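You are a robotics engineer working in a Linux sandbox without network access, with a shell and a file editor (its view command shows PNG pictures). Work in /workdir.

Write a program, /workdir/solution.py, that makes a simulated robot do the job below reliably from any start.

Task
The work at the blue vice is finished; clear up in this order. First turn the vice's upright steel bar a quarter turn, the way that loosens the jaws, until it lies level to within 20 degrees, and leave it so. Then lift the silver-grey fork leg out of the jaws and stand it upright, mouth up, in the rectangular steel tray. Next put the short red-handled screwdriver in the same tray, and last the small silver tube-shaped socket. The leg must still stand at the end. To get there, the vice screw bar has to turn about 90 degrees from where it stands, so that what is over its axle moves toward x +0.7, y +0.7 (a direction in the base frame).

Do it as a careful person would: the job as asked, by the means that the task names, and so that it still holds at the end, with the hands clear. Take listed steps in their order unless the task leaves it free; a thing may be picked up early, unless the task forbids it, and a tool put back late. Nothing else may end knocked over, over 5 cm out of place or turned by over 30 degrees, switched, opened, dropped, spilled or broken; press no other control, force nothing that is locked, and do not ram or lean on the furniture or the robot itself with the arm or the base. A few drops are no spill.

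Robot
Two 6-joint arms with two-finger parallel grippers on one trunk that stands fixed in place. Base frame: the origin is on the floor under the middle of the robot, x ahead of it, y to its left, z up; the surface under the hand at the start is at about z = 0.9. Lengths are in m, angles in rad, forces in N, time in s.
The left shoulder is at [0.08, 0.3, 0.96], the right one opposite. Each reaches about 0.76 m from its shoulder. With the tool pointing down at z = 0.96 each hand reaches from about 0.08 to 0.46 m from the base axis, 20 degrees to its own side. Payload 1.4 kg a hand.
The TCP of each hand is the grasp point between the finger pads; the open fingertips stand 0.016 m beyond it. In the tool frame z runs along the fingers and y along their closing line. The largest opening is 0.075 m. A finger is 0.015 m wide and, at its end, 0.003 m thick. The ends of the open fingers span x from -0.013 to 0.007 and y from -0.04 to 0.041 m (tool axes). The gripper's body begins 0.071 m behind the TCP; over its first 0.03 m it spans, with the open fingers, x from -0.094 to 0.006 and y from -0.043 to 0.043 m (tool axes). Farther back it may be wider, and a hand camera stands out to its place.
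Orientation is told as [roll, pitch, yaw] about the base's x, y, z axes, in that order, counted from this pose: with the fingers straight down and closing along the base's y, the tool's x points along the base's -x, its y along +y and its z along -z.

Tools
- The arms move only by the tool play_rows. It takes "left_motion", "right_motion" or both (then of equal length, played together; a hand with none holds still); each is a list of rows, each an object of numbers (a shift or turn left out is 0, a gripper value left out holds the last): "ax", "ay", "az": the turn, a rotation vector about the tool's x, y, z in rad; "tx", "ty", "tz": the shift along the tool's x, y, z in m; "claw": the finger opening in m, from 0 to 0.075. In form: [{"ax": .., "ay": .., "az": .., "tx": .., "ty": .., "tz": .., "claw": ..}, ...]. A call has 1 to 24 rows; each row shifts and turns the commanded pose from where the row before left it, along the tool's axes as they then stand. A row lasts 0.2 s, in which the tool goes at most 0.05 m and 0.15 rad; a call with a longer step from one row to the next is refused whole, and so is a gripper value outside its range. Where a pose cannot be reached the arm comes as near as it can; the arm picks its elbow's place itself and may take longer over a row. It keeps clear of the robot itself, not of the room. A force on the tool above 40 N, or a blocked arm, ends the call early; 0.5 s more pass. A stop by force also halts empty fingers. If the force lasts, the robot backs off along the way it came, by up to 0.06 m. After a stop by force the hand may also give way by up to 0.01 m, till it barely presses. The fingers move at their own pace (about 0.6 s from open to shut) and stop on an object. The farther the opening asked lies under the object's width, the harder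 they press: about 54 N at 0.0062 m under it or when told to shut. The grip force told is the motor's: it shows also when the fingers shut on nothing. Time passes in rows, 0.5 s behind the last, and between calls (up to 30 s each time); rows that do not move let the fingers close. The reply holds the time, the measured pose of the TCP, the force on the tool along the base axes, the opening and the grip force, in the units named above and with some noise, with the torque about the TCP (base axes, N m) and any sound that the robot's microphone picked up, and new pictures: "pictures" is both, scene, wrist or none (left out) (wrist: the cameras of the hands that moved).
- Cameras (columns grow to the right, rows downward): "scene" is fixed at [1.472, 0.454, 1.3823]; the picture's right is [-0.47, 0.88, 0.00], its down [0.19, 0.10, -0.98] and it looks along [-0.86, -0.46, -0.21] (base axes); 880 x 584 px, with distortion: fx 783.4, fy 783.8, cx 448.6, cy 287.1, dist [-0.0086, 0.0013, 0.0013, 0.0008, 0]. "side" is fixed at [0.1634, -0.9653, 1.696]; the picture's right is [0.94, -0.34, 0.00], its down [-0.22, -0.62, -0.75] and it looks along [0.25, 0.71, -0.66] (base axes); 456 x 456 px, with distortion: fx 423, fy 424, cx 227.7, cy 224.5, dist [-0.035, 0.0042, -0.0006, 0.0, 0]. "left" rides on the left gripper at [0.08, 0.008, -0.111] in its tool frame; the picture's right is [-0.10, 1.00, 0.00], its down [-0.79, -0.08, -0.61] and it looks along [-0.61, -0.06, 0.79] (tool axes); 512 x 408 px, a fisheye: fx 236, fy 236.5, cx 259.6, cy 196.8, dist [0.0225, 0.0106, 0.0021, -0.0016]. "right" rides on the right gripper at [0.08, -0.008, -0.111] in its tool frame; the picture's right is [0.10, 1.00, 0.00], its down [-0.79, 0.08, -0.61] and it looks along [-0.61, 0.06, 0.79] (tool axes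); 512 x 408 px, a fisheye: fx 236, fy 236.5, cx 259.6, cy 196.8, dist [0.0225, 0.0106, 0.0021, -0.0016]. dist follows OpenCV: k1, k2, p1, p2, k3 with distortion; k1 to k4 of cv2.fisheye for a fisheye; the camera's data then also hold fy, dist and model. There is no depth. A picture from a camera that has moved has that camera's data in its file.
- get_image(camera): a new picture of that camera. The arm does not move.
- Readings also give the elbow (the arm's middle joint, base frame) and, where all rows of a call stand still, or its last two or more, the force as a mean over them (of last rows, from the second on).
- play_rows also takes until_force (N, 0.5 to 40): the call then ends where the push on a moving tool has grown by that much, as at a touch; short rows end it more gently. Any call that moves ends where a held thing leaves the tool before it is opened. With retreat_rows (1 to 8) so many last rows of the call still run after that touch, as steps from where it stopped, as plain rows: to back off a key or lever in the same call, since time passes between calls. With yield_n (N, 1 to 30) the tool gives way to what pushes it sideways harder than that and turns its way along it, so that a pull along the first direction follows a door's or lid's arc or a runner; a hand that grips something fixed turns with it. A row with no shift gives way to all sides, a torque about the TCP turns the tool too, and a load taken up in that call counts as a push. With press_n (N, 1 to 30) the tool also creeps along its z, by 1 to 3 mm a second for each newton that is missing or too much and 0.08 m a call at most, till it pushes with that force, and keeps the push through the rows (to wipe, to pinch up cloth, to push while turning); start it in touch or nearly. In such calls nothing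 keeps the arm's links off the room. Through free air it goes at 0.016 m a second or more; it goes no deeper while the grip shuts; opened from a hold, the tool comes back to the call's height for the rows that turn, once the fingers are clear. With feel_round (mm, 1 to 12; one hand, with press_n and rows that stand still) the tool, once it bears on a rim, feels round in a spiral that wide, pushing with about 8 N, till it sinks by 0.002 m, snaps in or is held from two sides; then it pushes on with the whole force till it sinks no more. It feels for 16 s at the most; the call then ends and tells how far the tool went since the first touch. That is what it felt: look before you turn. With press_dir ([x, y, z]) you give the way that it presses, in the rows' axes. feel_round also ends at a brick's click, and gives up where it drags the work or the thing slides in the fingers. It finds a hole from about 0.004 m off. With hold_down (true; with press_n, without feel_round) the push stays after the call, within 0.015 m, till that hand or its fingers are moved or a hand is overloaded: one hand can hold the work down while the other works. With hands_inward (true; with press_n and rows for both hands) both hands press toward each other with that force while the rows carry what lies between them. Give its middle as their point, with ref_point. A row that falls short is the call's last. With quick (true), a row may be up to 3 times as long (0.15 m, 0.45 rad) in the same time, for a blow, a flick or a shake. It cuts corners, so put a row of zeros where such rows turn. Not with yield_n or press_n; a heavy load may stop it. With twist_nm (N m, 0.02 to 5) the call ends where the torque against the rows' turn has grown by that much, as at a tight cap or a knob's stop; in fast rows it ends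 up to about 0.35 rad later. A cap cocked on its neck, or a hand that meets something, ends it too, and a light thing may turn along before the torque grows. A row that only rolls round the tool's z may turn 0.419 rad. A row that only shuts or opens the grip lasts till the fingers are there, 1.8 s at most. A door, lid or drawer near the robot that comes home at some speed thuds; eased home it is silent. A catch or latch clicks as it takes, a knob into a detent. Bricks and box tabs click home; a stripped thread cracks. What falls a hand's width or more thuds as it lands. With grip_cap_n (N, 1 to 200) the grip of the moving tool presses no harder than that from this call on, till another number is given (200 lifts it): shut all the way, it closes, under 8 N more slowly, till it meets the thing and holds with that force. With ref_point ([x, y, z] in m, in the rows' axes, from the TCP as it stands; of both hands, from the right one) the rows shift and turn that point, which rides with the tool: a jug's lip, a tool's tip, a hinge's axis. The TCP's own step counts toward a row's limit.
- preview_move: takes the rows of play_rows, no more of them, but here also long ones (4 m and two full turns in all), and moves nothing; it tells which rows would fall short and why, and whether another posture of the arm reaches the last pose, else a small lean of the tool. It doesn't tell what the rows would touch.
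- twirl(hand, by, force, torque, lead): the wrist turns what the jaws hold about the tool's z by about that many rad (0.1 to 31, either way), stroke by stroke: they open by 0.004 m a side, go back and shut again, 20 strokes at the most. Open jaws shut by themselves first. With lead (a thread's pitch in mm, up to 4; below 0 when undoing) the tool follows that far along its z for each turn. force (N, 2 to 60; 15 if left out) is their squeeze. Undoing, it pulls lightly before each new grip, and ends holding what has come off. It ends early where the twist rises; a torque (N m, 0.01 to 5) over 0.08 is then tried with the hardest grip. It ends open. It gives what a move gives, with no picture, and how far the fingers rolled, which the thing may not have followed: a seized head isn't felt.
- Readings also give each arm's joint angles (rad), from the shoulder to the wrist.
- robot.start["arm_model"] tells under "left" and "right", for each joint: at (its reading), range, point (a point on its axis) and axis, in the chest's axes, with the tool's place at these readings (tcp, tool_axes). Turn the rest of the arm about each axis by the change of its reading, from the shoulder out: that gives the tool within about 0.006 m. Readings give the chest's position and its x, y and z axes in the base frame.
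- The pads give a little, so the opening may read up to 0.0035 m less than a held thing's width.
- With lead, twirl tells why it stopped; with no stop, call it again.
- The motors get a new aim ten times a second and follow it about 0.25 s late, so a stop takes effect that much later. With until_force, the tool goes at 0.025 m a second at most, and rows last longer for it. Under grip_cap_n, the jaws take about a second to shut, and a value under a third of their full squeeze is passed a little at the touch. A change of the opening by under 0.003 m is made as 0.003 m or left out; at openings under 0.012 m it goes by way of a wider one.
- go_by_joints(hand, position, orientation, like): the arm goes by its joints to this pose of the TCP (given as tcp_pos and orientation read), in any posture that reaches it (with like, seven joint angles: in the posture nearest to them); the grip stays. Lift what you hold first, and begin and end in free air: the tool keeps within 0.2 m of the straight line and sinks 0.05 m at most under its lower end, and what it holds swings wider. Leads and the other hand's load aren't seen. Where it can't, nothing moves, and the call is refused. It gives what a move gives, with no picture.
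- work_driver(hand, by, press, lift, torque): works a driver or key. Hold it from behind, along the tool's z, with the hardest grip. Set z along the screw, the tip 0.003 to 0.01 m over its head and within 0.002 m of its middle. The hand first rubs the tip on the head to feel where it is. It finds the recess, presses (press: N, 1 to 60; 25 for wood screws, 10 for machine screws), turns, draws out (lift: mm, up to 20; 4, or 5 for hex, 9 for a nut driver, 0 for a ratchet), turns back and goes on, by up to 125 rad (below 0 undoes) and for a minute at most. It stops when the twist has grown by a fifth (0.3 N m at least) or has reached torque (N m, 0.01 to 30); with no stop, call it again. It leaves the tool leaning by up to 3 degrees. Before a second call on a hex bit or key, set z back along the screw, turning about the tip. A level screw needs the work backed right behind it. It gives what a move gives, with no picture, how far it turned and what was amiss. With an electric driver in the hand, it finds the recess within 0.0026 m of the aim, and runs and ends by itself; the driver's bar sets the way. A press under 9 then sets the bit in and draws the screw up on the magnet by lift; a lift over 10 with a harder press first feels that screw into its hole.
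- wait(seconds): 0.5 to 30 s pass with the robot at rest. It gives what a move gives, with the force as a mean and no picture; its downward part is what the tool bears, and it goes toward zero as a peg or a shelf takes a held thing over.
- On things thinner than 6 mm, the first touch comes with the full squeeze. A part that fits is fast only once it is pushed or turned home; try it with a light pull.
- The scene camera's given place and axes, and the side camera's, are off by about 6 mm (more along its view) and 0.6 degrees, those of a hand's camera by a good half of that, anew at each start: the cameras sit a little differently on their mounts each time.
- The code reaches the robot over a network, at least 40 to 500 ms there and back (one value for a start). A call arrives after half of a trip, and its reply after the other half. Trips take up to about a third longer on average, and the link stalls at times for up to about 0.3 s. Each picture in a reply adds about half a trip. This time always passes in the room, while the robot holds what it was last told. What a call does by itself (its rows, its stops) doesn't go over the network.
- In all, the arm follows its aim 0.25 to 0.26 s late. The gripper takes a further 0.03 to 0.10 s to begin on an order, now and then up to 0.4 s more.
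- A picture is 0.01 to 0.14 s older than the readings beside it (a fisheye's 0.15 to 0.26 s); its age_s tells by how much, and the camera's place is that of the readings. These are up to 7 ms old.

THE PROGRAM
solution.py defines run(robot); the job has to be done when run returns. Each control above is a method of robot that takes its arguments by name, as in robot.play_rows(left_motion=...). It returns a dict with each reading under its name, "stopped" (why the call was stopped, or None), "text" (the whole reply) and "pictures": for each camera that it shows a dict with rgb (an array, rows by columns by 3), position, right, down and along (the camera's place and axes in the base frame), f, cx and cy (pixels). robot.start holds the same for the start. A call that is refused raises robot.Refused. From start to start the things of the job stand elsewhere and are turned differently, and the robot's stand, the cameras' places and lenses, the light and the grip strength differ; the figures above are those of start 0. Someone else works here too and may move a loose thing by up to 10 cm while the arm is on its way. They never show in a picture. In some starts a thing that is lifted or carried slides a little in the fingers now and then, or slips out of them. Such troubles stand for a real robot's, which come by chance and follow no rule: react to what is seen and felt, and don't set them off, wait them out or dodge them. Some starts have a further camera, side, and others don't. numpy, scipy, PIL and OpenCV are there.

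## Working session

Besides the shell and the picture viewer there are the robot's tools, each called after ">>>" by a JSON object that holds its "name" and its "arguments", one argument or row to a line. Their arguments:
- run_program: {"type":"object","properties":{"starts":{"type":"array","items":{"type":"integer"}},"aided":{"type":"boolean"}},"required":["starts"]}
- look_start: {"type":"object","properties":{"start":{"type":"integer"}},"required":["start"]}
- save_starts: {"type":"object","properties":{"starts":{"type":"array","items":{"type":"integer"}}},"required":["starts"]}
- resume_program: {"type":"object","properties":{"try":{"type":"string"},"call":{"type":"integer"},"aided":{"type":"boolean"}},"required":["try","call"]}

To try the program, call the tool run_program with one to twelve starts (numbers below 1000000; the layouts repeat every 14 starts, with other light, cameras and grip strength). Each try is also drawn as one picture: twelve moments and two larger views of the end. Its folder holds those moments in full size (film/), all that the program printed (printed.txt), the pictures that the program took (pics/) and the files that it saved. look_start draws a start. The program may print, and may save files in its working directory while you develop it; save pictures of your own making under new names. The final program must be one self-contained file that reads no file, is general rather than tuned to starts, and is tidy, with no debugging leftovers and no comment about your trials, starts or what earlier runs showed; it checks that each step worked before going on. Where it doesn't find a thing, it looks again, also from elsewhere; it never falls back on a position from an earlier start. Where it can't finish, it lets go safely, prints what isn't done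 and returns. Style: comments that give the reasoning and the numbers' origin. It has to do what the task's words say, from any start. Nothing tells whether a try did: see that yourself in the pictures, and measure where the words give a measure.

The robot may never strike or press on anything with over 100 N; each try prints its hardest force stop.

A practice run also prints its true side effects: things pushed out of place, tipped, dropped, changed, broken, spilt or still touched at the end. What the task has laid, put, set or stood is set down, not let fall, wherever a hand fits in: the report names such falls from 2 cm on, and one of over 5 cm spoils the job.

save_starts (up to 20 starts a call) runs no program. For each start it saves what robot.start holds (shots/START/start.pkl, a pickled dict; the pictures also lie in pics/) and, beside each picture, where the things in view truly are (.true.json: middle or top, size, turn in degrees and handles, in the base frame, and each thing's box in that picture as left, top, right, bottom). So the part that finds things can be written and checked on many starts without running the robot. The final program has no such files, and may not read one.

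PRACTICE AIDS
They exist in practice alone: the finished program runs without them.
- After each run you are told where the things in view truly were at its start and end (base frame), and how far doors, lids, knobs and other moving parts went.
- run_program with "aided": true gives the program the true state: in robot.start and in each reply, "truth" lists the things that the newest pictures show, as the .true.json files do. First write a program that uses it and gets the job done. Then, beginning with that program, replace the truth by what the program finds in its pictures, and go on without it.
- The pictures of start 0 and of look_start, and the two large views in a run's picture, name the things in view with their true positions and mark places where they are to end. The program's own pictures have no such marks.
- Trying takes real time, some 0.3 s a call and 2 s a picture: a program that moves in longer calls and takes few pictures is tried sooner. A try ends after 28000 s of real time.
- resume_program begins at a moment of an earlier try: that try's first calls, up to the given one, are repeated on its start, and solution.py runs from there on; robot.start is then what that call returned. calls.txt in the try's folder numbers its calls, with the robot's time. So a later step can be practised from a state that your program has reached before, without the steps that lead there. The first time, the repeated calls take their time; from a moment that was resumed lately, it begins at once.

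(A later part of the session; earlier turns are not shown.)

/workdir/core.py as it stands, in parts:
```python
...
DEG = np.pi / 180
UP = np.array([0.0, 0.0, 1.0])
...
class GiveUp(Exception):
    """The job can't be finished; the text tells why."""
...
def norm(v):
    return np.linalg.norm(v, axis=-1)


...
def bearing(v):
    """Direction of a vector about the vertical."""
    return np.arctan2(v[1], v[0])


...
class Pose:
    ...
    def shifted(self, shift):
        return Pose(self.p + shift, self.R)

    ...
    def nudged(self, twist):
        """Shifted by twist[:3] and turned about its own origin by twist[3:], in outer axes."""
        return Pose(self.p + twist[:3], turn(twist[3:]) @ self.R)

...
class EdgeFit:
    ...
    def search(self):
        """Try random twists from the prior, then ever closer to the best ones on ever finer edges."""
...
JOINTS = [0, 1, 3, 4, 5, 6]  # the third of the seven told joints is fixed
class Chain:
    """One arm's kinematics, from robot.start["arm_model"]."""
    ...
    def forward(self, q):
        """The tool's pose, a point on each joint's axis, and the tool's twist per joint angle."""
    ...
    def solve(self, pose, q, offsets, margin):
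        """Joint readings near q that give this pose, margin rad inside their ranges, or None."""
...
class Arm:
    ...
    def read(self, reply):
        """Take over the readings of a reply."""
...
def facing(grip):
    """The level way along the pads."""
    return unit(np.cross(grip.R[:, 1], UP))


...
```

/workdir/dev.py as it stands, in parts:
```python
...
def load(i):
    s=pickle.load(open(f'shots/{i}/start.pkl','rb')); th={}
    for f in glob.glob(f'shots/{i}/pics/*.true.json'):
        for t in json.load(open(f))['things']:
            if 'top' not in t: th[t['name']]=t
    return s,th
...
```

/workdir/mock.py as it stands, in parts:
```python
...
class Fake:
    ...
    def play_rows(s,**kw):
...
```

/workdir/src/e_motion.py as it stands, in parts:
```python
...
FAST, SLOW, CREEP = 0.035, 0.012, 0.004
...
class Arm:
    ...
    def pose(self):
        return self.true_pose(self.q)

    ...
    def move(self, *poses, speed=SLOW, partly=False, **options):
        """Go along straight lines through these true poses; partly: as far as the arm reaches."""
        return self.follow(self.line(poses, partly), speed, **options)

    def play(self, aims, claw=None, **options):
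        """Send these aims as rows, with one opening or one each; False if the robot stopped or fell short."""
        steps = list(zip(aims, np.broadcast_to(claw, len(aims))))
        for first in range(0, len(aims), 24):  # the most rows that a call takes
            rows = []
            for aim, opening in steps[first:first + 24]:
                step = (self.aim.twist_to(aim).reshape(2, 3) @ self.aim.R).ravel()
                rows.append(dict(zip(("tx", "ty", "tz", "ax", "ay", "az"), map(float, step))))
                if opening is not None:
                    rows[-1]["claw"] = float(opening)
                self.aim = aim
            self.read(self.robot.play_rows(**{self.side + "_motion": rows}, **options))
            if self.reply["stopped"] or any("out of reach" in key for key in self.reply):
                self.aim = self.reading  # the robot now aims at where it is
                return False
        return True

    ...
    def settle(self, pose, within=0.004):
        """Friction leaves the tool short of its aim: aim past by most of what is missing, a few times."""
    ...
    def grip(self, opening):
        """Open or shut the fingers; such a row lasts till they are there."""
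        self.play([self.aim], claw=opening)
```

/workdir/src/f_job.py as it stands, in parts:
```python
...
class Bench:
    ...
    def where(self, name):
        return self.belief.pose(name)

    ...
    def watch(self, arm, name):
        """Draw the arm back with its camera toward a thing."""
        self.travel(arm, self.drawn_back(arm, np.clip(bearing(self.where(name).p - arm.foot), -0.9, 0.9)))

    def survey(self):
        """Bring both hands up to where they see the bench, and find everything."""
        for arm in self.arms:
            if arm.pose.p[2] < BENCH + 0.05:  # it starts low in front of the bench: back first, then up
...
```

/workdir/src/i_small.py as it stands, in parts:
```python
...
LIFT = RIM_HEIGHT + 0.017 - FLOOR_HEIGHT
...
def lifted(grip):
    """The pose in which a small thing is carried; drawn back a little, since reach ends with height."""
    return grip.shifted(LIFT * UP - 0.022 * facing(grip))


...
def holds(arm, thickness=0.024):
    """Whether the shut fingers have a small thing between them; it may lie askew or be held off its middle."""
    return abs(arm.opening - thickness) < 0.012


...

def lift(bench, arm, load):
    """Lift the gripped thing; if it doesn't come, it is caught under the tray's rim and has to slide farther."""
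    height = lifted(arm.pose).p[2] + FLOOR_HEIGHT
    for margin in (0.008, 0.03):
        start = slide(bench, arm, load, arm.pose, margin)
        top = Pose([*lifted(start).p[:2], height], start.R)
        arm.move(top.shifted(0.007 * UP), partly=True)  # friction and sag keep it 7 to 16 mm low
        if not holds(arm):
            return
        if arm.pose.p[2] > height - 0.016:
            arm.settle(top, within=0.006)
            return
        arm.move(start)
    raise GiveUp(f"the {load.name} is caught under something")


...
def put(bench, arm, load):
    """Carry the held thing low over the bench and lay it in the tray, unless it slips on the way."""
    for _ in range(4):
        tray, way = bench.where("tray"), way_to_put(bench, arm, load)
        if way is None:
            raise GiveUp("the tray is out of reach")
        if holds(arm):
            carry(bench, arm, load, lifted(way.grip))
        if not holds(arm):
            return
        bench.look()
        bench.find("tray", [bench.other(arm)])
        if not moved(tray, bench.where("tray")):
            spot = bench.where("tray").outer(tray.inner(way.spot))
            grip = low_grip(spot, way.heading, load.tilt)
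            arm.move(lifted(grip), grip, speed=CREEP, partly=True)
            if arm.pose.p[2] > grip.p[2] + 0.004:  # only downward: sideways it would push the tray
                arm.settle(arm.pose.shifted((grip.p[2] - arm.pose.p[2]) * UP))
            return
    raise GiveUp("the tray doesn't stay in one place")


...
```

```bash
cd /workdir && grep -vE "look |rest<|EST" runs/028_start115/dbg.txt | sed -n '28,100p' | cut -c1-170; python summ.py 028; grep -h "lift<fetch" runs/02[0-4]*/dbg.txt | sed -E 's/.*lag \(.*,(-?[0-9]+)\).*/\1/' | sort -n | uniq -c | tr '\n' ';'
```

```text
      TRUTH leg (654, 48, 1066, -15.0, 1)
 42 l grip<let_go_of_leg n1 true (661,43,1160) lag (2,-2,-7) [ 0.2  0.8 -0.2] w75.1 el1.33  
 43 l let_go_of_leg<stand_leg n24 true (593,72,1168) lag (-4,1,6) [-0.5 -0.7 -0. ] w75.1 el1.72  
 44 l let_go_of_leg<stand_leg n4 true (582,79,1170) lag (-2,0,5) [-0.6 -0.8 -0. ] w75.1 el1.78  
 45 l travel<watch n14 true (230,211,1096) lag (-2,-2,4) [-0.3  0.1 -0.1] w75.1 el1.83  
      TRUTH leg (651, 49, 1066, -16.0, 0)
 50 l travel<watch n3 true (230,211,1101) lag (-3,-0,-1) [0.2 0.9 0.1] w75.1 el1.83  
 51 r travel<take n15 true (619,-340,999) lag (2,-3,-3) [-0.3 -0.1 -0.8] w75.1 el1.08  
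 56 r take<fetch n8 true (654,-363,957) lag (3,-2,-3) [-0.1  0.1 -0.1] w75.1 el1.04  
 57 r settle<take n3 true (658,-363,954) lag (1,-3,-3) [-0.1  0.4 -0.1] w75.1 el1.01  
 62 r take<fetch n5 true (675,-374,939) lag (-0,-2,-6) [-0.1  0.6  0.1] w75.1 el0.93  
 63 r settle<take n3 true (675,-375,933) lag (-0,-1,-5) [ 0.   0.6 -0. ] w75.1 el0.93  
 64 r take<fetch n8 true (690,-382,921) lag (-1,-2,-6) [-0.   0.6  0.1] w75.1 el0.83  
 65 r grip<take n1 true (690,-382,921) lag (-1,-2,-5) [-0.1  0.7  0. ] w21.3 el0.83  
 66 r lift<fetch n8 true (672,-371,965) lag (-1,1,14) [-0.5 -1.5 -0.3] w21.3 el0.75  
 67 r settle<lift n3 true (670,-371,969) lag (1,1,13) [-0.5 -1.8 -0.3] w21.3 el0.79  
 68 r carry<put n24 true (637,-113,970) lag (1,4,-3) [ 0.  -0.2  0.6] w21.3 el0.96  
 69 r carry<put n2 true (635,-103,969) lag (1,4,-2) [-0.  -0.2  0.8] w21.3 el0.95  
      TRUTH screwdriver (659, -97, 958, 12.0, 23)
      TRUTH screwdriver (659, -97, 959, 12.0, 23)
      TRUTH screwdriver (659, -96, 959, 12.0, 23)
 74 r put<fetch n17 true (654,-94,927) lag (4,1,-6) [0.1 0.2 0. ] w21.3 el0.99  
 75 r settle<put n3 true (655,-94,925) lag (2,1,-9) [-0.1  0.5  0.1] w21.3 el1.00  
 76 r settle<put n3 true (656,-93,926) lag (0,0,-12) [-0.2  0.8  0.1] w21.3 el0.99  
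 77 r settle<put n3 true (659,-92,926) lag (-4,-2,-16) [-0.6  2.   0.1] w21.3 el1.00  
 78 r grip<let_go n1 true (658,-92,923) lag (-3,-1,-13) [-0.5  1.7  0.1] w42.1 el1.01  
 79 r let_go<fetch n10 true (637,-99,936) lag (-0,1,9) [ 0.4 -0.9 -0. ] w42.1 el1.12  
 80 r let_go<fetch n9 true (582,-114,984) lag (-0,1,8) [ 0.4 -0.9 -0.1] w42.1 el1.33  
 81 r grip<let_go n1 true (583,-115,985) lag (-1,1,7) [ 0.3 -0.6 -0.2] w75.1 el1.33  
 82 r travel<watch n14 true (242,-237,1102) lag (-2,-1,-3) [-0.5  0.6  0.2] w75.1 el1.80  
      TRUTH screwdriver (680, -80, 915, 13.0, 22)
 87 l travel<watch n3 true (228,210,1099) lag (-1,-0,1) [0.1 0.4 0.1] w75.1 el1.83  
 88 r travel<take n13 true (584,-250,990) lag (3,-2,-2) [-0.1 -0.5 -0.1] w75.1 el1.61  
 93 r take<fetch n8 true (628,-246,951) lag (4,-2,-1) [-0.1 -0.5  0.1] w75.1 el1.50  
 94 r settle<take n3 true (632,-246,951) lag (4,-3,-3) [-0.3 -0.3 -0.1] w75.1 el1.49  
      TRUTH socket (591, -229, 916, 28.0, 0)
      discover socket ['scene', 'side', 'left', 'right'] True vice (535,214,900) y-0 t0.1; leg (655,43,1066) y-18 t0.1; tray (687,-38,915) y172 t0.3; scre (684,-87,916) y
 99 r take<fetch n8 true (587,-249,986) lag (-3,-1,4) [ 0.   0.1 -0. ] w75.1 el1.62  
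100 r travel<watch n13 true (252,-282,1101) lag (-2,-0,-2) [-0.1  0.7  0.1] w75.1 el1.80  
      discover socket ['scene', 'side', 'left', 'right'] True vice (535,214,900) y-0 t0.1; leg (655,43,1066) y-18 t0.1; tray (687,-39,915) y172 t0.3; scre (684,-87,916) y
105 l travel<watch n3 true (226,211,1099) lag (1,-1,1) [-0.   0.4 -0.2] w75.1 el1.83  
106 r travel<take n11 true (510,-266,992) lag (3,-1,-5) [-0.1 -0.1  0. ] w75.1 el1.91  
111 r take<fetch n8 true (551,-251,950) lag (4,1,0) [-0.1 -0.7 -0.3] w75.1 el1.84  
112 r settle<take n3 true (556,-250,952) lag (3,1,-2) [ 0.1 -0.1 -0.3] w75.1 el1.84  
117 r take<fetch n5 true (572,-242,931) lag (4,1,-0) [-0.1 -0.5 -0.2] w48.1 el1.81  
118 r settle<take n3 true (576,-241,931) lag (4,0,-1) [ 0.1 -0.3 -0.2] w48.1 el1.80  
119 r take<fetch n9 true (589,-235,916) lag (5,1,-1) [-0.1 -0.2 -0.2] w48.1 el1.76  
120 r grip<take n1 true (591,-235,917) lag (3,0,-2) [-0.2  0.  -0.2] w22.1 el1.75  
121 r slide<lift n13 true (627,-235,922) lag (3,-0,-1) [-0.1 -0.2  0.1] w22.1 el1.54  
122 r lift<fetch n7 true (607,-242,960) lag (3,-2,15) [ 0.  -1.9  0.3] w22.1 el1.51  
123 r settle<lift n3 true (610,-243,966) lag (3,-2,14) [-0.3 -2.1  0.3] w22.1 el1.51  
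124 r carry<put n17 true (636,-73,969) lag (0,4,-3) [ 0.  -0.1  0.7] w22.1 el0.87  
      TRUTH socket (634, -66, 965, 57.0, 0)
129 r put<fetch n16 true (646,-54,924) lag (3,2,-3) [ 0.2 -0.3 -0.2] w22.1 el0.88  
130 r grip<let_go n1 true (648,-53,926) lag (1,1,-4) [-0.1  0.1 -0.2] w42.1 el0.87  
131 r let_go<fetch n10 true (634,-67,936) lag (-0,-3,9) [ 0.1 -0.9  0.4] w42.1 el0.98  
132 r let_go<fetch n9 true (599,-113,981) lag (-2,-3,8) [-0.  -0.6 -0. ] w42.1 el1.17  
133 r grip<let_go n1 true (598,-113,981) lag (-2,-3,8) [-0.  -0.6 -0. ] w75.1 el1.17  
134 r travel<watch n14 true (236,-225,1102) lag (-1,-0,-2) [-0.5  0.6 -0.4] w75.1 el1.79  
      TRUTH screwdriver (679, -81, 915, 14.0, 22); socket (643, -47, 920, 58.0, 0)
139 l travel<watch n3 true (226,210,1098) lag (1,-1,2) [-0.   0.  -0.2] w75.1 el1.84  
140 r travel<watch n3 true (236,-227,1101) lag (-0,-0,-2) [-0.4  0.7 -0.2] w75.1 el1.80  
      discover bar ['scene', 'side', 'left', 'right'] True vice (535,214,900) y-0 t0.2; leg (656,43,1067) y-18 t0.1; tray (687,-39,915) y172 t0.3; scre (684,-87,916) y14 
END cpu 90 vice (535,214,900) y-0 t0.2; leg (656,43,1067) y-18 t0.1; tray (687,-39,915) y172 t0.3; scre (684,-87,916) y14 t0.1; sock (648,-52,920) up; bar 86
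028_start115 144 Done. | 82 scre moved 26 in travel<watch to [680 -80]; 94 sock moved 78 in settle<take to [ 591 -229]; 134 sock moved 21 in travel<watch to [643 -47]
      1 6;      1 8;      4 13;      1 14;      7 15;      5 16;      1 17;      1 18;
```

```bash
cd /workdir && cat > solution.py <<'E'
import numpy as np
from scipy.spatial.transform import Rotation
def show(t, r): print(t, *[r['right_' + k] for k in ('tcp_pos', 'orientation', 'force', 'grip_width', 'joint angles')])
def run(robot):
    r = robot.start; show('start', r)
    r = robot.play_rows(right_motion=[{}] * 3, pictures='both'); show('rest', r)
    R = Rotation.from_euler('xyz', r['right_orientation']).as_matrix() @ np.diag([-1., 1, -1])
    for i in range(3):
        s = np.array([0, 0, .003]) @ R
        r = robot.play_rows(right_motion=[dict(tx=s[0], ty=s[1], tz=s[2])] * 3); show('up9', r)
E
```

```text
(no output)
```

>>> {"name": "resume_program", "arguments": {
  "try": "027_start115",
  "call": 106
}}

```text
start 115: the program ran to its end; ended at 269 s after 4 calls; force stops 0; side effects: socket is still touched; picture: runs/029_start115/film.png
truly, at the start (base frame, m): vice screw bar middle [0.439, 0.22, 0.946], turned to 2250.0 degrees (shut 0.0, open 200.0); fork leg middle [0.531, 0.22, 1.124], turned 0.0 degrees; small steel tray top [0.683, -0.034, 0.904], turned 172.0 degrees; red screwdriver middle [0.694, -0.403, 0.912], turned -67.0 degrees; small steel tray middle [0.683, -0.034, 0.916], turned 172.0 degrees; 16 mm socket middle [0.668, -0.238, 0.916], turned 26.0 degrees; vice jaw middle [0.514, 0.22, 0.97], slid to 0.0375 (shut 0.0, open 0.08); new oil seal middle [0.22, 0.58, 0.755], turned 0.0 degrees; new oil seal middle [0.17, 0.58, 0.755],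 turned 0.0 degrees; dust seal middle [0.225, 0.64, 0.756], turned 0.0 degrees; dust seal middle [0.17, 0.64, 0.756], turned 0.0 degrees; oil bottle cap middle [0.51, 0.63, 0.935], turned -20.0 degrees; fork oil bottle middle [0.51, 0.63, 0.845], turned -20.0 degrees; fork cap bolt middle [0.22, 0.695, 0.761], turned 0.0 degrees; left workbench drawer middle [0.745, -0.071, 0.778], slid to 0.0 (shut 0.0, open 0.415); fork cap bolt middle [0.17, 0.695, 0.761], turned 0.0 degrees
truly, at the end (base frame, m): vice screw bar middle [0.438, 0.22, 0.946], turned to 2335.2 degrees (shut 0.0, open 200.0); fork leg middle [0.651, 0.049, 1.066], turned -15.0 degrees; small steel tray top [0.679, -0.035, 0.904], turned 170.0 degrees; red screwdriver middle [0.675, -0.082, 0.915], turned 11.0 degrees; small steel tray middle [0.679, -0.035, 0.916], turned 170.0 degrees; 16 mm socket middle [0.637, -0.243, 0.959], turned 26.0 degrees; spare battery middle [0.9, -0.25, 0.97], turned -90.0 degrees; battery charger middle [0.9, -0.25, 0.926], turned -90.0 degrees; left workbench drawer middle [0.745, -0.071, 0.778], slid to 0.0 (shut 0.0, open 0.415); spare battery release key middle [0.9, -0.304, 0.959], turned to -0.0 degrees (shut 0.0, open 12.0); vice jaw middle [0.513, 0.22, 0.97], slid to 0.0389 (shut 0.0, open 0.08); wire brush middle [0.745, -0.641, 0.92], turned 0.0 degrees
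truly, parts that move: vice screw bar turns from 0 (shut) to 200 (open) degrees: 2250 at the start, 2250 to 2335.2 on the way, 2335.2 at the end; vice jaw slides from 0 (shut) to 80 (open) mm: 37.5 at the start, 37.5 to 38.9 on the way, 38.9 at the end; left workbench drawer slides from 0 (shut) to 415 (open) mm: 0 at the start, 0 to 0 on the way, 0 at the end; spare battery release key turns from 0 (shut) to 12 (open) degrees: -0 at the start, -0 to -0 on the way, -0 at the end; right workbench drawer slides from 0 (shut) to 415 (open) mm: 0 at the start, 0 to 0 on the way, 0 at the end
start [0.6339, -0.2419, 0.9586] [0.0, -0.962, 0.089] [10.2, 1.9, -0.4] 0.0221 [0.105, 0.552, 0.0, 1.47, 0.159, 1.583, 0.009]
rest [0.6338, -0.2415, 0.9578] [0.0, -0.96, 0.089] [6.0, 1.2, -1.5] 0.0221 [0.105, 0.552, 0.0, 1.47, 0.159, 1.583, 0.009]
up9 [0.6303, -0.2408, 0.9604] [-0.004, -0.947, 0.093] [7.3, 0.3, -2.2] 0.0221 [0.106, 0.545, 0.0, 1.466, 0.183, 1.585, 0.009]
up9 [0.6305, -0.2417, 0.9694] [-0.002, -0.949, 0.091] [1.2, 1.1, -3.5] 0.0221 [0.105, 0.536, 0.0, 1.44, 0.216, 1.585, 0.009]
up9 [0.6301, -0.242, 0.979] [-0.002, -0.949, 0.091] [2.5, 0.8, -3.6] 0.0221 [0.105, 0.531, 0.0, 1.414, 0.25, 1.583, 0.007]
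```

>>> {"name": "resume_program", "arguments": {
  "try": "027_start115",
  "call": 105
}}

```text
start 115: the program ran to its end; ended at 266 s after 4 calls; force stops 0; side effects: socket is still touched; picture: runs/030_start115/film.png
truly, at the start (base frame, m): vice screw bar middle [0.439, 0.22, 0.946], turned to 2250.0 degrees (shut 0.0, open 200.0); fork leg middle [0.531, 0.22, 1.124], turned 0.0 degrees; small steel tray top [0.683, -0.034, 0.904], turned 172.0 degrees; red screwdriver middle [0.694, -0.403, 0.912], turned -67.0 degrees; small steel tray middle [0.683, -0.034, 0.916], turned 172.0 degrees; 16 mm socket middle [0.668, -0.238, 0.916], turned 26.0 degrees; vice jaw middle [0.514, 0.22, 0.97], slid to 0.0375 (shut 0.0, open 0.08); new oil seal middle [0.22, 0.58, 0.755], turned 0.0 degrees; new oil seal middle [0.17, 0.58, 0.755], turned 0.0 degrees; dust seal middle [0.225, 0.64, 0.756], turned 0.0 degrees; dust seal middle [0.17, 0.64, 0.756], turned 0.0 degrees; oil bottle cap middle [0.51, 0.63, 0.935], turned -20.0 degrees; fork oil bottle middle [0.51, 0.63, 0.845], turned -20.0 degrees; fork cap bolt middle [0.22, 0.695, 0.761], turned 0.0 degrees; left workbench drawer middle [0.745, -0.071, 0.778], slid to 0.0 (shut 0.0, open 0.415); fork cap bolt middle [0.17, 0.695, 0.761], turned 0.0 degrees
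truly, at the end (base frame, m): vice screw bar middle [0.438, 0.22, 0.946], turned to 2335.2 degrees (shut 0.0, open 200.0); fork leg middle [0.651, 0.049, 1.066], turned -15.0 degrees; small steel tray top [0.679, -0.035, 0.904], turned 170.0 degrees; red screwdriver middle [0.675, -0.082, 0.915], turned 11.0 degrees; small steel tray middle [0.679, -0.035, 0.916], turned 170.0 degrees; 16 mm socket middle [0.664, -0.24, 0.919], turned 26.0 degrees; left workbench drawer middle [0.745, -0.071, 0.778], slid to 0.0 (shut 0.0, open 0.415); battery charger middle [0.9, -0.25, 0.926], turned -90.0 degrees; spare battery middle [0.9, -0.25, 0.97], turned -90.0 degrees; spare battery release key middle [0.9, -0.304, 0.959], turned to -0.0 degrees (shut 0.0, open 12.0); vice jaw middle [0.513, 0.22, 0.97], slid to 0.0389 (shut 0.0, open 0.08); wire brush middle [0.745, -0.641, 0.92], turned 0.0 degrees; battery charger cord middle [1.094, -0.168, 0.93]
truly, parts that move: vice screw bar turns from 0 (shut) to 200 (open) degrees: 2250 at the start, 2250 to 2335.2 on the way, 2335.2 at the end; vice jaw slides from 0 (shut) to 80 (open) mm: 37.5 at the start, 37.5 to 38.9 on the way, 38.9 at the end; left workbench drawer slides from 0 (shut) to 415 (open) mm: 0 at the start, 0 to 0 on the way, 0 at the end; spare battery release key turns from 0 (shut) to 12 (open) degrees: -0 at the start, -0 to -0 on the way, -0 at the end; right workbench drawer slides from 0 (shut) to 415 (open) mm: 0 at the start, 0 to 0 on the way, 0 at the end
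start [0.6631, -0.2384, 0.9325] [0.0, -0.984, 0.089] [-6.8, -0.3, 1.7] 0.0221 [0.105, 0.681, 0.0, 1.382, 0.094, 1.585, 0.009]
rest [0.6632, -0.2384, 0.9326] [0.0, -0.984, 0.089] [-6.0, -0.2, 2.2] 0.0221 [0.105, 0.681, 0.0, 1.382, 0.094, 1.585, 0.009]
up9 [0.6635, -0.2387, 0.933] [0.0, -0.975, 0.089] [-8.5, 0.4, 0.9] 0.0221 [0.105, 0.686, 0.0, 1.365, 0.115, 1.583, 0.009]
up9 [0.6599, -0.2388, 0.934] [0.0, -0.951, 0.089] [-7.3, -0.5, -1.4] 0.0221 [0.105, 0.684, 0.0, 1.347, 0.157, 1.583, 0.009]
up9 [0.6577, -0.2392, 0.9366] [-0.002, -0.932, 0.089] [-5.5, 0.0, -2.8] 0.0221 [0.105, 0.684, 0.0, 1.325, 0.199, 1.583, 0.009]
```

```bash
cd /workdir && cat > t22.py <<'E'
exec(open('core.py').read())
import pickle
np.set_printoptions(precision=3,suppress=True)
rec=pickle.load(open('runs/028_start115/rec.pkl','rb')); ch=Chain(rec[0][2],'right')
q0=np.array([0.105, 0.681, 1.382, 0.094, 1.585, 0.009]); q1=np.array([0.105, 0.552,  1.47, 0.159, 1.583, 0.009]); q2=np.array([0.105, 0.531, 1.414, 0.25, 1.583, 0.007])
p0=ch.forward(q0)[0]; print(p0.p, ch.forward(q1)[0].p)
top=p0.shifted(.057*UP-.022*facing(p0)); qt=ch.solve(top,q0,np.zeros(6),0); print(qt,qt-q1)
qt=ch.solve(top.shifted(.027*UP),q0,np.zeros(6),0); print(qt,qt-q2)
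# joint lags in the logged lifts
import glob,re
for d in sorted(glob.glob('runs/02[2-8]_start*')):
    try: L=open(d+'/dbg.txt').read(); rec=pickle.load(open(d+'/rec.pkl','rb'))
    except: continue
    for m in re.finditer(r'\n\s*(\d+) (\w) lift<fetch n\d+ true \S+ lag \((.*?)\) \[(.*?)\]',L):
        n=int(m[1]); side='left' if m[2]=='l' else 'right'; ch=Chain(rec[0][2],side); r=rec[n][2]
        q=np.array(r[side+'_joint angles'])[JOINTS]; tw=np.r_[np.array(eval(m[3]))/1000,np.array(m[4].split(),float)*DEG]
        qa=ch.solve(ch.forward(q)[0].nudged(tw),q,np.zeros(6),0)
        print(d[5:],n,m[3],(qa-q)[1:4],q[1:4],r[side+'_force'])
E
python t22.py
```

```text
[ 0.663 -0.238  0.933] [ 0.634 -0.241  0.958]
[0.106 0.548 1.367 0.242 1.586 0.009] [ 0.001 -0.004 -0.103  0.083  0.003  0.   ]
[0.106 0.542 1.269 0.346 1.586 0.009] [ 0.001  0.011 -0.145  0.096  0.003  0.002]
022_start34 65 1,2,16 [-0.025 -0.005 -0.003] [0.724 1.035 0.707] [-0.5, -1.0, -4.6]
022_start34 91 1,2,16 [-0.021 -0.013  0.004] [0.607 1.239 0.504] [2.2, -0.7, -2.0]
022_start34 143 2,0,13 [-0.02  -0.007 -0.002] [0.365 1.607 0.374] [1.1, -1.3, -2.9]
022_start41 59 2,-1,15 [-0.017 -0.016  0.007] [0.604 1.26  0.499] [2.0, 0.1, -2.5]
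022_start41 90 4,1,13 [-0.013 -0.017  0.   ] [0.298 1.754 0.22 ] [3.1, 0.4, -2.0]
022_start42 94 -0,0,8 [-0.027  0.009 -0.008] [0.265 1.574 1.035] [-3.3, 1.7, -3.3]
022_start42 127 -1,0,6 [-0.024  0.004 -0.002] [-0.113  2.012  0.724] [0.1, 0.8, -1.8]
022_start43 58 2,2,16 [-0.023 -0.005 -0.007] [0.73  1.037 0.663] [-3.1, -1.7, -4.0]
022_start43 86 1,-2,15 [-0.025 -0.004 -0.003] [0.503 1.468 0.34 ] [1.5, 0.8, -2.6]
022_start45 60 1,2,17 [-0.023 -0.007 -0.002] [0.88  0.761 0.724] [-1.7, -0.4, -3.9]
022_start45 90 1,-2,14 [-0.022 -0.003 -0.003] [0.585 1.309 0.318] [3.0, 1.4, -0.8]
022_start46 66 4,2,15 [-0.016 -0.02   0.002] [0.44  1.48  0.574] [0.1, -1.5, -3.5]
022_start46 101 3,0,15 [-0.018 -0.018  0.006] [0.328 1.717 0.234] [-0.5, 1.0, -3.3]
022_start47 65 3,2,16 [-0.017 -0.019  0.004] [0.583 1.271 0.572] [0.4, -0.6, -2.9]
022_start47 98 1,1,13 [-0.023 -0.005  0.   ] [0.426 1.477 0.539] [2.1, -0.6, -2.6]
022_start50 57 -0,0,15 [-0.023 -0.005  0.004] [0.845 0.836 0.684] [4.3, 0.2, -1.5]
022_start50 89 2,-1,18 [-0.023 -0.009 -0.005] [0.757 1.045 0.497] [1.2, -0.1, -2.8]
022_start54 58 2,-0,15 [-0.019 -0.008 -0.005] [0.937 0.688 0.853] [-0.5, -0.9, -3.5]
022_start54 89 3,-1,15 [-0.016 -0.015 -0.   ] [0.62  1.279 0.408] [1.6, 0.2, -1.9]
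024_start49 65 2,1,16 [-0.021 -0.011 -0.002] [0.822 0.883 0.761] [-8.7, -2.4, -4.4]
024_start49 99 3,-0,13 [-0.017 -0.011 -0.002] [0.372 1.651 0.284] [0.5, -1.9, -4.1]
026_start49 43 1,-0,21 [-0.019 -0.029  0.016] [0.981 0.665 0.661] [2.9, 0.6, -1.6]
026_start49 77 4,1,16 [-0.017 -0.022  0.008] [0.37  1.677 0.258] [-0.9, 0.0, -2.9]
028_start115 66 -1,1,14 [-0.03   0.015 -0.01 ] [0.876 0.75  0.73 ] [5.1, 0.2, 0.8]
028_start115 122 3,-2,15 [-0.017 -0.015  0.001] [0.459 1.51  0.274] [2.4, 0.7, -2.2]
```

```bash
cd /workdir && cat > solution.py <<'E'
import numpy as np
from scipy.spatial.transform import Rotation
def show(t, r): print(t, *[r['right_' + k] for k in ('tcp_pos', 'orientation', 'force', 'joint angles')])
def run(robot):
    r = robot.start; show('start', r); print(r['text'][:300], '...', r['text'][-400:], r['stopped'])
    R = Rotation.from_euler('xyz', r['right_orientation']).as_matrix() @ np.diag([-1., 1, -1])
    for d in ([0, 0, -.03], [0, 0, -.005], [0, 0, .035], [0.02, 0, 0], [-.02, 0, 0]):
        s = np.array(d) @ R / 5
        r = robot.play_rows(right_motion=[dict(tx=s[0], ty=s[1], tz=s[2])] * 5); show(d, r)
E
```

```text
(no output)
```

>>> {"name": "resume_program", "arguments": {
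  "try": "027_start115",
  "call": 106
}}

```text
start 115: the program ran to its end; ended at 272 s after 5 calls; force stops 0; side effects: socket is still touched; picture: runs/031_start115/film.png
truly, at the start (base frame, m): vice screw bar middle [0.439, 0.22, 0.946], turned to 2250.0 degrees (shut 0.0, open 200.0); fork leg middle [0.531, 0.22, 1.124], turned 0.0 degrees; small steel tray top [0.683, -0.034, 0.904], turned 172.0 degrees; red screwdriver middle [0.694, -0.403, 0.912], turned -67.0 degrees; small steel tray middle [0.683, -0.034, 0.916], turned 172.0 degrees; 16 mm socket middle [0.668, -0.238, 0.916], turned 26.0 degrees; vice jaw middle [0.514, 0.22, 0.97], slid to 0.0375 (shut 0.0, open 0.08); new oil seal middle [0.22, 0.58, 0.755], turned 0.0 degrees; new oil seal middle [0.17, 0.58, 0.755], turned 0.0 degrees; dust seal middle [0.225, 0.64, 0.756], turned 0.0 degrees; dust seal middle [0.17, 0.64, 0.756], turned 0.0 degrees; oil bottle cap middle [0.51, 0.63, 0.935], turned -20.0 degrees; fork oil bottle middle [0.51, 0.63, 0.845], turned -20.0 degrees; fork cap bolt middle [0.22, 0.695, 0.761], turned 0.0 degrees; left workbench drawer middle [0.745, -0.071, 0.778], slid to 0.0 (shut 0.0, open 0.415); fork cap bolt middle [0.17, 0.695, 0.761], turned 0.0 degrees
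truly, at the end (base frame, m): vice screw bar middle [0.438, 0.22, 0.946], turned to 2335.2 degrees (shut 0.0, open 200.0); fork leg middle [0.651, 0.049, 1.066], turned -15.0 degrees; small steel tray top [0.679, -0.035, 0.904], turned 170.0 degrees; red screwdriver middle [0.675, -0.082, 0.915], turned 11.0 degrees; small steel tray middle [0.679, -0.035, 0.916], turned 170.0 degrees; 16 mm socket middle [0.638, -0.244, 0.938], turned 26.0 degrees; left workbench drawer middle [0.745, -0.071, 0.778], slid to 0.0 (shut 0.0, open 0.415); battery charger middle [0.9, -0.25, 0.926], turned -90.0 degrees; spare battery middle [0.9, -0.25, 0.97], turned -90.0 degrees; spare battery release key middle [0.9, -0.304, 0.959], turned to -0.0 degrees (shut 0.0, open 12.0); vice jaw middle [0.513, 0.22, 0.97], slid to 0.0389 (shut 0.0, open 0.08); wire brush middle [0.745, -0.641, 0.92], turned 0.0 degrees
truly, parts that move: vice screw bar turns from 0 (shut) to 200 (open) degrees: 2250 at the start, 2250 to 2335.2 on the way, 2335.2 at the end; vice jaw slides from 0 (shut) to 80 (open) mm: 37.5 at the start, 37.5 to 38.9 on the way, 38.9 at the end; left workbench drawer slides from 0 (shut) to 415 (open) mm: 0 at the start, 0 to 0 on the way, 0 at the end; spare battery release key turns from 0 (shut) to 12 (open) degrees: -0 at the start, -0 to -0 on the way, -0 at the end
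start [0.6339, -0.2419, 0.9586] [0.0, -0.962, 0.089] [10.2, 1.9, -0.4] [0.105, 0.552, 0.0, 1.47, 0.159, 1.583, 0.009]
time: 262.5
left_tcp_pos: [0.2217, 0.2191, 1.0865]
left_orientation: [-0.049, -0.539, -0.477]
left_force: [0.4, -0.1, 0.3]
left_moment: [0.0, -0.03, -0.02]
left_grip_width: 0.0745
left_finger_force: 0.1
left_joint angles: [0.4, -0.557, 0.0, 1.82, 1.344, 1.484, -0.066]
left_elbow: [-0.0501, 0.346, 1. ... , -0.962, 0.089]
right_force: [10.2, 1.9, -0.4]
right_moment: [-0.02, -0.01, -0.09]
right_grip_width: 0.0221
right_finger_force: 53.3
right_joint angles: [0.105, 0.552, 0.0, 1.47, 0.159, 1.583, 0.009]
right_elbow: [0.218, -0.284, 1.185]
right joints allow a turn about the tool's z of: [2.094, -2.094]
chest position: [-0.0, -0.0, 0.96]
chest axes: [[1.0, 0.0, 0.0], [0.0, 1.0, 0.0], [0.0, 0.0, 1.0]] None
[0, 0, -0.03] [0.6327, -0.242, 0.9404] [0.0, -0.977, 0.089] [3.2, 0.2, 1.9] [0.103, 0.557, 0.0, 1.546, 0.063, 1.583, 0.009]
[0, 0, -0.005] [0.6317, -0.2416, 0.9358] [0.0, -0.975, 0.089] [-1.9, 0.4, 2.3] [0.105, 0.56, 0.0, 1.56, 0.045, 1.583, 0.009]
[0, 0, 0.035] [0.6292, -0.2428, 0.9503] [0.0, -0.948, 0.089] [0.9, 0.2, -5.0] [0.103, 0.548, 0.0, 1.499, 0.147, 1.583, 0.009]
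[0.02, 0, 0] [0.65, -0.2416, 0.969] [0.0, -0.981, 0.087] [-11.0, -0.9, -3.2] [0.101, 0.597, 0.0, 1.368, 0.195, 1.583, 0.007]
[-0.02, 0, 0] [0.6316, -0.2422, 0.9568] [0.0, -0.953, 0.089] [3.2, -0.2, -0.1] [0.103, 0.548, 0.0, 1.477, 0.164, 1.583, 0.009]
```

```bash
cd /workdir && sed -n '46,88p' runs/027_start115/calls.txt | awk '{printf "%s:%.1f%s ", $1, $2-p, ($4=="get_image"?"G":""); p=$2} END{print ""}'; sed -n '46,88p' runs/028_start115/calls.txt | awk '{printf "%s:%.1f%s ", $1, $2-p, ($4=="get_image"?"G":""); p=$2} END{print ""}'; python - <<'E'
import glob,re,numpy as np
A=[]
for d in sorted(glob.glob('/workdir/runs/0*_start*/dbg.txt')):
    if int(d.split('/')[3][:3])<14: continue
    L=open(d).read().split('\n'); ev=[]
    for i,l in enumerate(L):
        m=re.match(r'\s*(\d+) (\w) (\S+) n(\d+) true \S+ lag \((.*?)\) \[(.*?)\](.*)',l)
        if not m: continue
        lag=np.array(eval(m[5]),float); ang=np.array(m[6].split(),float)
        if 'STOP' in l or '{' in l: print(d.split('/')[3],l[:40],'lag',m[5],m[7][14:200])
        if m[3].startswith('travel') and int(m[4])<24: A.append((np.linalg.norm(lag),np.linalg.norm(ang),d.split('/')[3],l[:100]))
print(len(A),np.percentile([a[0] for a in A],[50,90,99,100]),np.percentile([a[1] for a in A],[50,90,99,100]))
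for a in sorted(A)[-12:]: print(a[2],a[3])
E
```

```text
46:150.5G 47:0.5G 48:1.3 49:1.2 50:4.7 51:3.9 52:0.4G 53:0.6G 54:1.2 55:1.4 56:4.1 57:1.5 58:0.4G 59:0.6G 60:1.2 61:1.3 62:3.6 63:1.5 64:2.6 65:2.2 66:2.6 67:1.4 68:6.0 69:1.2 70:0.4G 71:0.5G 72:1.3 73:1.2 74:6.4 75:1.5 76:1.5 77:1.5 78:1.6 79:3.0 80:2.7 81:1.2 82:3.8 83:0.3G 84:0.6G 85:1.2 86:1.3 87:4.6 88:3.5 
46:143.2G 47:0.5G 48:1.3 49:1.3 50:3.6 51:4.0 52:0.4G 53:0.6G 54:1.2 55:1.3 56:4.2 57:1.5 58:0.5G 59:0.6G 60:1.3 61:1.3 62:3.8 63:1.5 64:2.4 65:1.6 66:2.5 67:1.5 68:5.8 69:1.4 70:0.3G 71:0.6G 72:1.4 73:1.3 74:6.5 75:1.6 76:1.4 77:1.5 78:1.3 79:2.9 80:2.8 81:1.2 82:3.7 83:0.4G 84:0.6G 85:1.3 86:1.3 87:4.6 88:3.6 
014_start13  81 r lift<stow n7 true (629,-218,963) l lag -0,-1,12 TOP stopped in row 7 (right hand): the held thing left the tool; the commanded pose is now the measured one {'stopped in row 7 (right hand)': 'the held thing left the tool; the commanded
014_start13 106 r lift<stow n7 true (589,-241,963) l lag -0,-1,9 TOP stopped in row 7 (right hand): the held thing left the tool; the commanded pose is now the measured one {'stopped in row 7 (right hand)': 'the held thing left the tool; the commanded
014_start13 173 r grip<let_go n1 true (643,10,927) l lag -8,-2,-16  {'right hand out of reach, approached as far as the arm can': "row 1 (row 1: the arm can't take that pose from this posture; short by 0.0 m and 0.052 rad)"}
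015_start4  26 r grip<let_go n1 true (457,-235,943) lag 1,0,-1  {'heard': 'thud, thud, thud'}
015_start4  27 r let_go<_run n10 true (453,-235,969 lag -0,0,4  {'heard': 'thud, thud'}
015_start9  27 r grip<let_go n1 true (390,-248,947) lag 0,1,-1  {'heard': 'thud'}
015_start9  28 r let_go<_run n3 true (389,-248,947) lag 0,0,-1  {'heard': 'thud, thud, thud'}
017_start20  81 r carry<put n24 true (556,-193,970)  lag -5,196,2 TOP stopped in row 8 (right hand): the held thing left the tool; the commanded pose is now the measured one {'stopped in row 8 (right hand)': 'the held thing left the tool; the commanded
018_start28  83 r carry<put n24 true (404,-416,975)  lag 33,53,-2 TOP stopped in row 17 (right hand): the held thing left the tool; the commanded pose is now the measured one {'stopped in row 17 (right hand)': 'the held thing left the tool; the command
018_start30  70 r lift<fetch n8 true (280,-541,957)  lag -3,-0,19 TOP stopped in row 6 (right hand): the held thing left the tool; the commanded pose is now the measured one {'stopped in row 6 (right hand)': 'the held thing left the tool; the commanded
018_start31 109 r grip<let_go n1 true (701,-114,924) lag -7,1,-14  {'right hand out of reach, approached as far as the arm can': 'row 1 (row 1: the arm is stretched; short by 0.0 m and 0.052 rad)'}
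019_start8  58 r grip<let_go n1 true (626,-343,920) lag -22,12,-29 STOP stopped in row 1 (right hand): the force on the tool passed its limit at 40 N (the readings are from after the stop); the commanded pose is now the measured one {'stops so far': '1,
019_start8  59 r let_go<fetch n10 true (605,-349,93 lag -0,-2,8  {'stops so far': '1, the hardest at 40 N'}
019_start8  60 r let_go<fetch n9 true (547,-370,977 lag 2,-1,9  {'stops so far': '1, the hardest at 40 N'}
019_start8  61 r grip<let_go n1 true (547,-369,977) lag 3,-2,9  {'stops so far': '1, the hardest at 40 N'}
019_start8  62 r travel<watch n12 true (252,-315,11 lag -3,0,-7  {'stops so far': '1, the hardest at 40 N'}
019_start8  65 l rest<take n1 true (235,221,1099) l lag -1,0,1  {'stops so far': '1, the hardest at 40 N'}
019_start8  66 r rest<take n1 true (252,-316,1106)  lag -3,-0,-6  {'stops so far': '1, the hardest at 40 N'}
020_start1  53 r take<fetch n14 true (620,-380,929) lag -4,2,-15 STOP stopped in row 13 (right hand): the held thing left the tool; the commanded pose is now the measured one {'stopped in row 13 (right hand)': 'the held thing left the tool; the comman
020_start12  24 r grip<take n1 true (677,-303,929) l lag -3,0,-14 TOP stopped in row 1 (right hand): the held thing left the tool; the commanded pose is now the measured one {'stopped in row 1 (right hand)': 'the held thing left the tool; the commanded
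020_start7  49 r grip<let_go n1 true (475,-315,926) lag 0,2,5  {'heard': 'thud, thud'}
020_start7  50 r let_go<fetch n10 true (458,-323,94 lag -4,1,1  {'heard': 'thud, thud, thud'}
021_start10 218 r _run<_run_code n24 true (566,-269, lag 0,-1,-2 STOP stopped in row 10 (right hand): the held thing left the tool; the commanded pose is now the measured one {'stopped in row 10 (right hand)': 'the held thing left the tool; the comman
021_start4 156 r take<_run n12 true (528,-362,924)  lag -4,-1,-10 STOP stopped in row 12 (right hand): the held thing left the tool; the commanded pose is now the measured one {'stopped in row 12 (right hand)': 'the held thing left the tool; the comman
021_start4 213 r _run<_run_code n24 true (529,-374, lag -1,-1,2 STOP stopped in row 10 (right hand): the held thing left the tool; the commanded pose is now the measured one {'stopped in row 10 (right hand)': 'the held thing left the tool; the comman
022_start34  67 r carry<put n24 true (606,-168,971)  lag -35,169,-1 TOP stopped in row 7 (right hand): the held thing left the tool; the commanded pose is now the measured one {'stopped in row 7 (right hand)': 'the held thing left the tool; the commanded
022_start45 100 r grip<let_go n1 true (655,-54,926)  lag -9,-1,-18  {'right hand out of reach, approached as far as the arm can': "row 1 (row 1: the arm can't take that pose from this posture; short by 0.0 m and 0.07 rad)"}
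792 [ 3.          4.69041576  7.37252658 17.52141547] [0.4472136  0.81178603 1.04446069 1.60623784]
021_start11 200 r travel<take n10 true (475,-263,1002) lag (-0,-3,-6) [ 0.4  0.6 -0.1] w75.0 el2.17  
023_start12  62 r travel<take n11 true (524,-288,994) lag (-2,3,-6) [-0.1  0.2  0.1] w74.9 el1.83  
021_start11   9 r travel<take n10 true (475,-209,994) lag (0,2,-7) [-0.2  0.5 -0.3] w75.0 el1.96  
015_start4  10 r travel<take n10 true (469,-231,994) lag (1,-2,-7) [-0.3  0.4 -0.1] w75.1 el2.01  
019_start8  62 r travel<watch n12 true (252,-315,1106) lag (-3,0,-7) [-0.4 -0.5 -0.3] w75.0 el1.75  {'stops so 
021_start11 145 r travel<take n10 true (463,-239,1001) lag (-1,-4,-7) [ 0.1  0.4 -0.6] w75.0 el2.23  
017_start23  40 r travel<take n7 true (461,-225,985) lag (2,0,11) [-0.1 -1.6  0.1] w75.0 el1.87  
018_start31 113 r travel<watch n15 true (237,-245,1089) lag (6,-1,11) [-0.4  0.5 -0.3] w75.0 el1.85  
018_start31 118 r travel<watch n3 true (229,-225,1087) lag (6,-0,12) [-0.2  0.5  0.1] w75.0 el1.86  
014_start13 182 r travel<watch n14 true (220,-207,1087) lag (4,1,13) [-0.6  0.4 -0.6] w75.1 el1.87  
022_start45 104 r travel<watch n14 true (227,-227,1086) lag (8,1,14) [-0.4  0.6 -0.2] w74.9 el1.87  
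022_start45 109 r travel<watch n3 true (227,-229,1085) lag (9,1,15) [-0.4  0.5 -0. ] w74.9 el1.89  
```

```bash
cd /workdir && python - <<'E'
import glob,re,numpy as np
rows=[]
for d in sorted(glob.glob('/workdir/runs/0*_start*/dbg.txt')):
    if int(d.split('/')[3][:3]) not in (17,18,22,24,26,28): continue
    g=None; o=None
    for l in open(d):
        m=re.match(r'\s*(\d+) (\w) (\S+) n(\d+) true \((.*?)\) lag \((.*?)\) \[(.*?)\]',l)
        if not m: continue
        p=eval(m[5]); lag=eval(m[6]); a=np.linalg.norm(np.array(m[7].split(),float))
        if m[3]=='grip<take': g=p[2]; gl=(lag[2],round(a,1))
        if m[3].startswith('put<'): o=[p[2]-g-4,lag[2]]; st=[]
        if m[3]=='settle<put': st.append((p[2]-g-4,lag[2],round(float(a),1)))
        if m[3].startswith('grip<let_go') and o: rows.append((d.split('/')[3],g,gl,o,st,p[2]-g-4)); o=None
print(len(rows)); print('first gap',np.unique([r[3][0] for r in rows],return_counts=True)); print('settles',np.bincount([len(r[4]) for r in rows]))
print('grip z',np.unique([r[1] for r in rows],return_counts=True)); print('grip lag',np.unique([r[2][0] for r in rows],return_counts=True), max(r[2][1] for r in rows))
for r in rows:
    if r[4]: print(r[0],r[1],r[3],r[4],r[5])
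E
```

```text
43
first gap (array([-3, -2, -1,  0,  1,  2,  3,  4,  5, 15]), array([ 1,  4,  7,  7, 10,  5,  4,  3,  1,  1]))
settles [28  6  0  9]
grip z (array([917, 918, 919, 920, 921, 922, 923]), array([ 1,  6,  5, 13, 13,  3,  2]))
grip lag (array([-8, -6, -5, -4, -3, -2]), array([ 1,  7,  9, 13,  9,  4])) 1.4
017_start24 918 [4, -4] [(3, -5, 0.2)] 4
018_start28 920 [15, -18] [(15, -30, 5.3), (14, -41, 8.1), (14, -51, 10.7)] -4
018_start30 923 [1, -6] [(1, -9, 0.5), (1, -13, 0.6), (1, -17, 1.3)] -5
018_start31 921 [1, -5] [(0, -9, 1.7), (0, -12, 2.4), (-1, -15, 2.9)] -1
018_start40 922 [4, -10] [(-2, -10, 2.2), (-2, -12, 2.8), (-2, -14, 3.1)] -6
018_start40 920 [3, -6] [(0, -7, 0.1)] -1
022_start42 920 [3, -4] [(-2, -3, 0.4)] -1
022_start45 921 [1, -5] [(1, -9, 0.5), (0, -13, 2.0), (1, -16, 3.3)] 1
022_start46 918 [4, -5] [(1, -5, 0.3)] 1
022_start50 923 [1, -6] [(0, -10, 0.9), (0, -13, 2.2), (0, -17, 3.2)] -5
022_start50 922 [0, -4] [(-1, -7, 0.4), (-1, -10, 1.8), (-1, -13, 2.3)] -2
022_start54 920 [5, -8] [(0, -9, 1.1)] 0
022_start54 920 [2, -6] [(0, -7, 0.5)] 2
026_start49 920 [2, -4] [(3, -8, 0.7), (2, -11, 1.4), (1, -15, 2.1)] -2
028_start115 921 [2, -6] [(0, -9, 0.5), (1, -12, 0.8), (1, -16, 2.1)] -2
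```

```bash
cd /workdir && cat > ed.py <<'E'
def edit(p,*pairs):
    p='/workdir/src/'+p; s=open(p).read()
    for a,b in pairs:
        assert s.count(a)==1,(p,s.count(a),a); s=s.replace(a,b)
    open(p,'w').write(s)
E
python - <<'E'
from ed import edit
edit('i_small.py',
('''            arm.move(lifted(grip), grip, speed=CREEP, partly=True)
            if arm.pose.p[2] > grip.p[2] + 0.004:  # only downward: sideways it would push the tray
                arm.settle(arm.pose.shifted((grip.p[2] - arm.pose.p[2]) * UP))
''','''            # Friction stops it as short as it did when it gripped; pressing on would only push the tray.
            arm.move(lifted(grip), grip, speed=CREEP, partly=True)
'''),
('''    """Lift the gripped thing; if it doesn't come, it is caught under the tray's rim and has to slide farther."""
''','''    """Lift the gripped thing; False if it slips out or stays down.

    If it doesn't come half way up, it is caught under the tray's rim and has to slide farther.
    """
'''),
('''# friction and sag keep it 7 to 16 mm low
        if not holds(arm):
            return
        if arm.pose.p[2] > height - 0.016:
            arm.settle(top, within=0.006)
            return
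        arm.move(start)
    raise GiveUp(f"the {load.name} is caught under something")
''','''# friction and sag keep it 7 to 20 mm low
        if not holds(arm):
            return False
        if arm.pose.p[2] > height - LIFT / 2:
            arm.settle(top, within=0.006)
            return True
        arm.move(start)
    return False
'''),
('''            else:
                lift(bench, arm, load)
                put(bench, arm, load)
''','''            elif lift(bench, arm, load):
                put(bench, arm, load)
'''))
edit('e_motion.py',
('''# the robot now aims at where it is''','''# the robot now aims at about where it is'''))
edit('f_job.py',
('''np.clip(bearing(self.where(name).p - arm.foot), -0.9, 0.9)))
''','''np.clip(bearing(self.where(name).p - arm.foot), -0.9, 0.9)))
        # Here friction explains a gap of 8 mm; more is left from a row that fell short, and would stay for good.
        if norm(arm.aim.p - arm.reading.p) > 0.008:
            arm.aim = arm.reading
'''))
E
./build.sh; awk 'length>120{print FILENAME": "FNR": "length}' src/*.py; python t14.py 0 0 1 | tr '\n' ';'; cat noside.py >> solution.py; cat noside.py; grep -h "travel<watch" runs/0{14,17,18,22}_*/dbg.txt | python -c "
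import sys,re,numpy as np
a=[np.linalg.norm(eval(re.search(r'lag (\(.*?\))',l)[1])) for l in sys.stdin if ' n24 ' not in l]; print(len(a),np.sort(a)[-12:].round(1))"
```

```text
0 ok 53 19;1 ok 55 19;2 ok 55 20;3 ok 55 17;4 ok 57 19;5 ok 57 18;6 ok 57 18;7 ok 57 19;8 ok 55 18;9 ok 57 18;10 ok 57 17;11 ok 56 17;12 ok 55 18;13 ok 57 19;
_run2 = run
def run(robot):
    if int(robot.start["pictures"]["scene"]["rgb"].sum()) % 2: robot.start["pictures"].pop("side", None); print("(no side)")
    _run2(robot)
290 [ 4.5  4.5  4.6  5.1  5.4  5.5  5.7 12.6 13.4 13.6 16.2 17.5]
```

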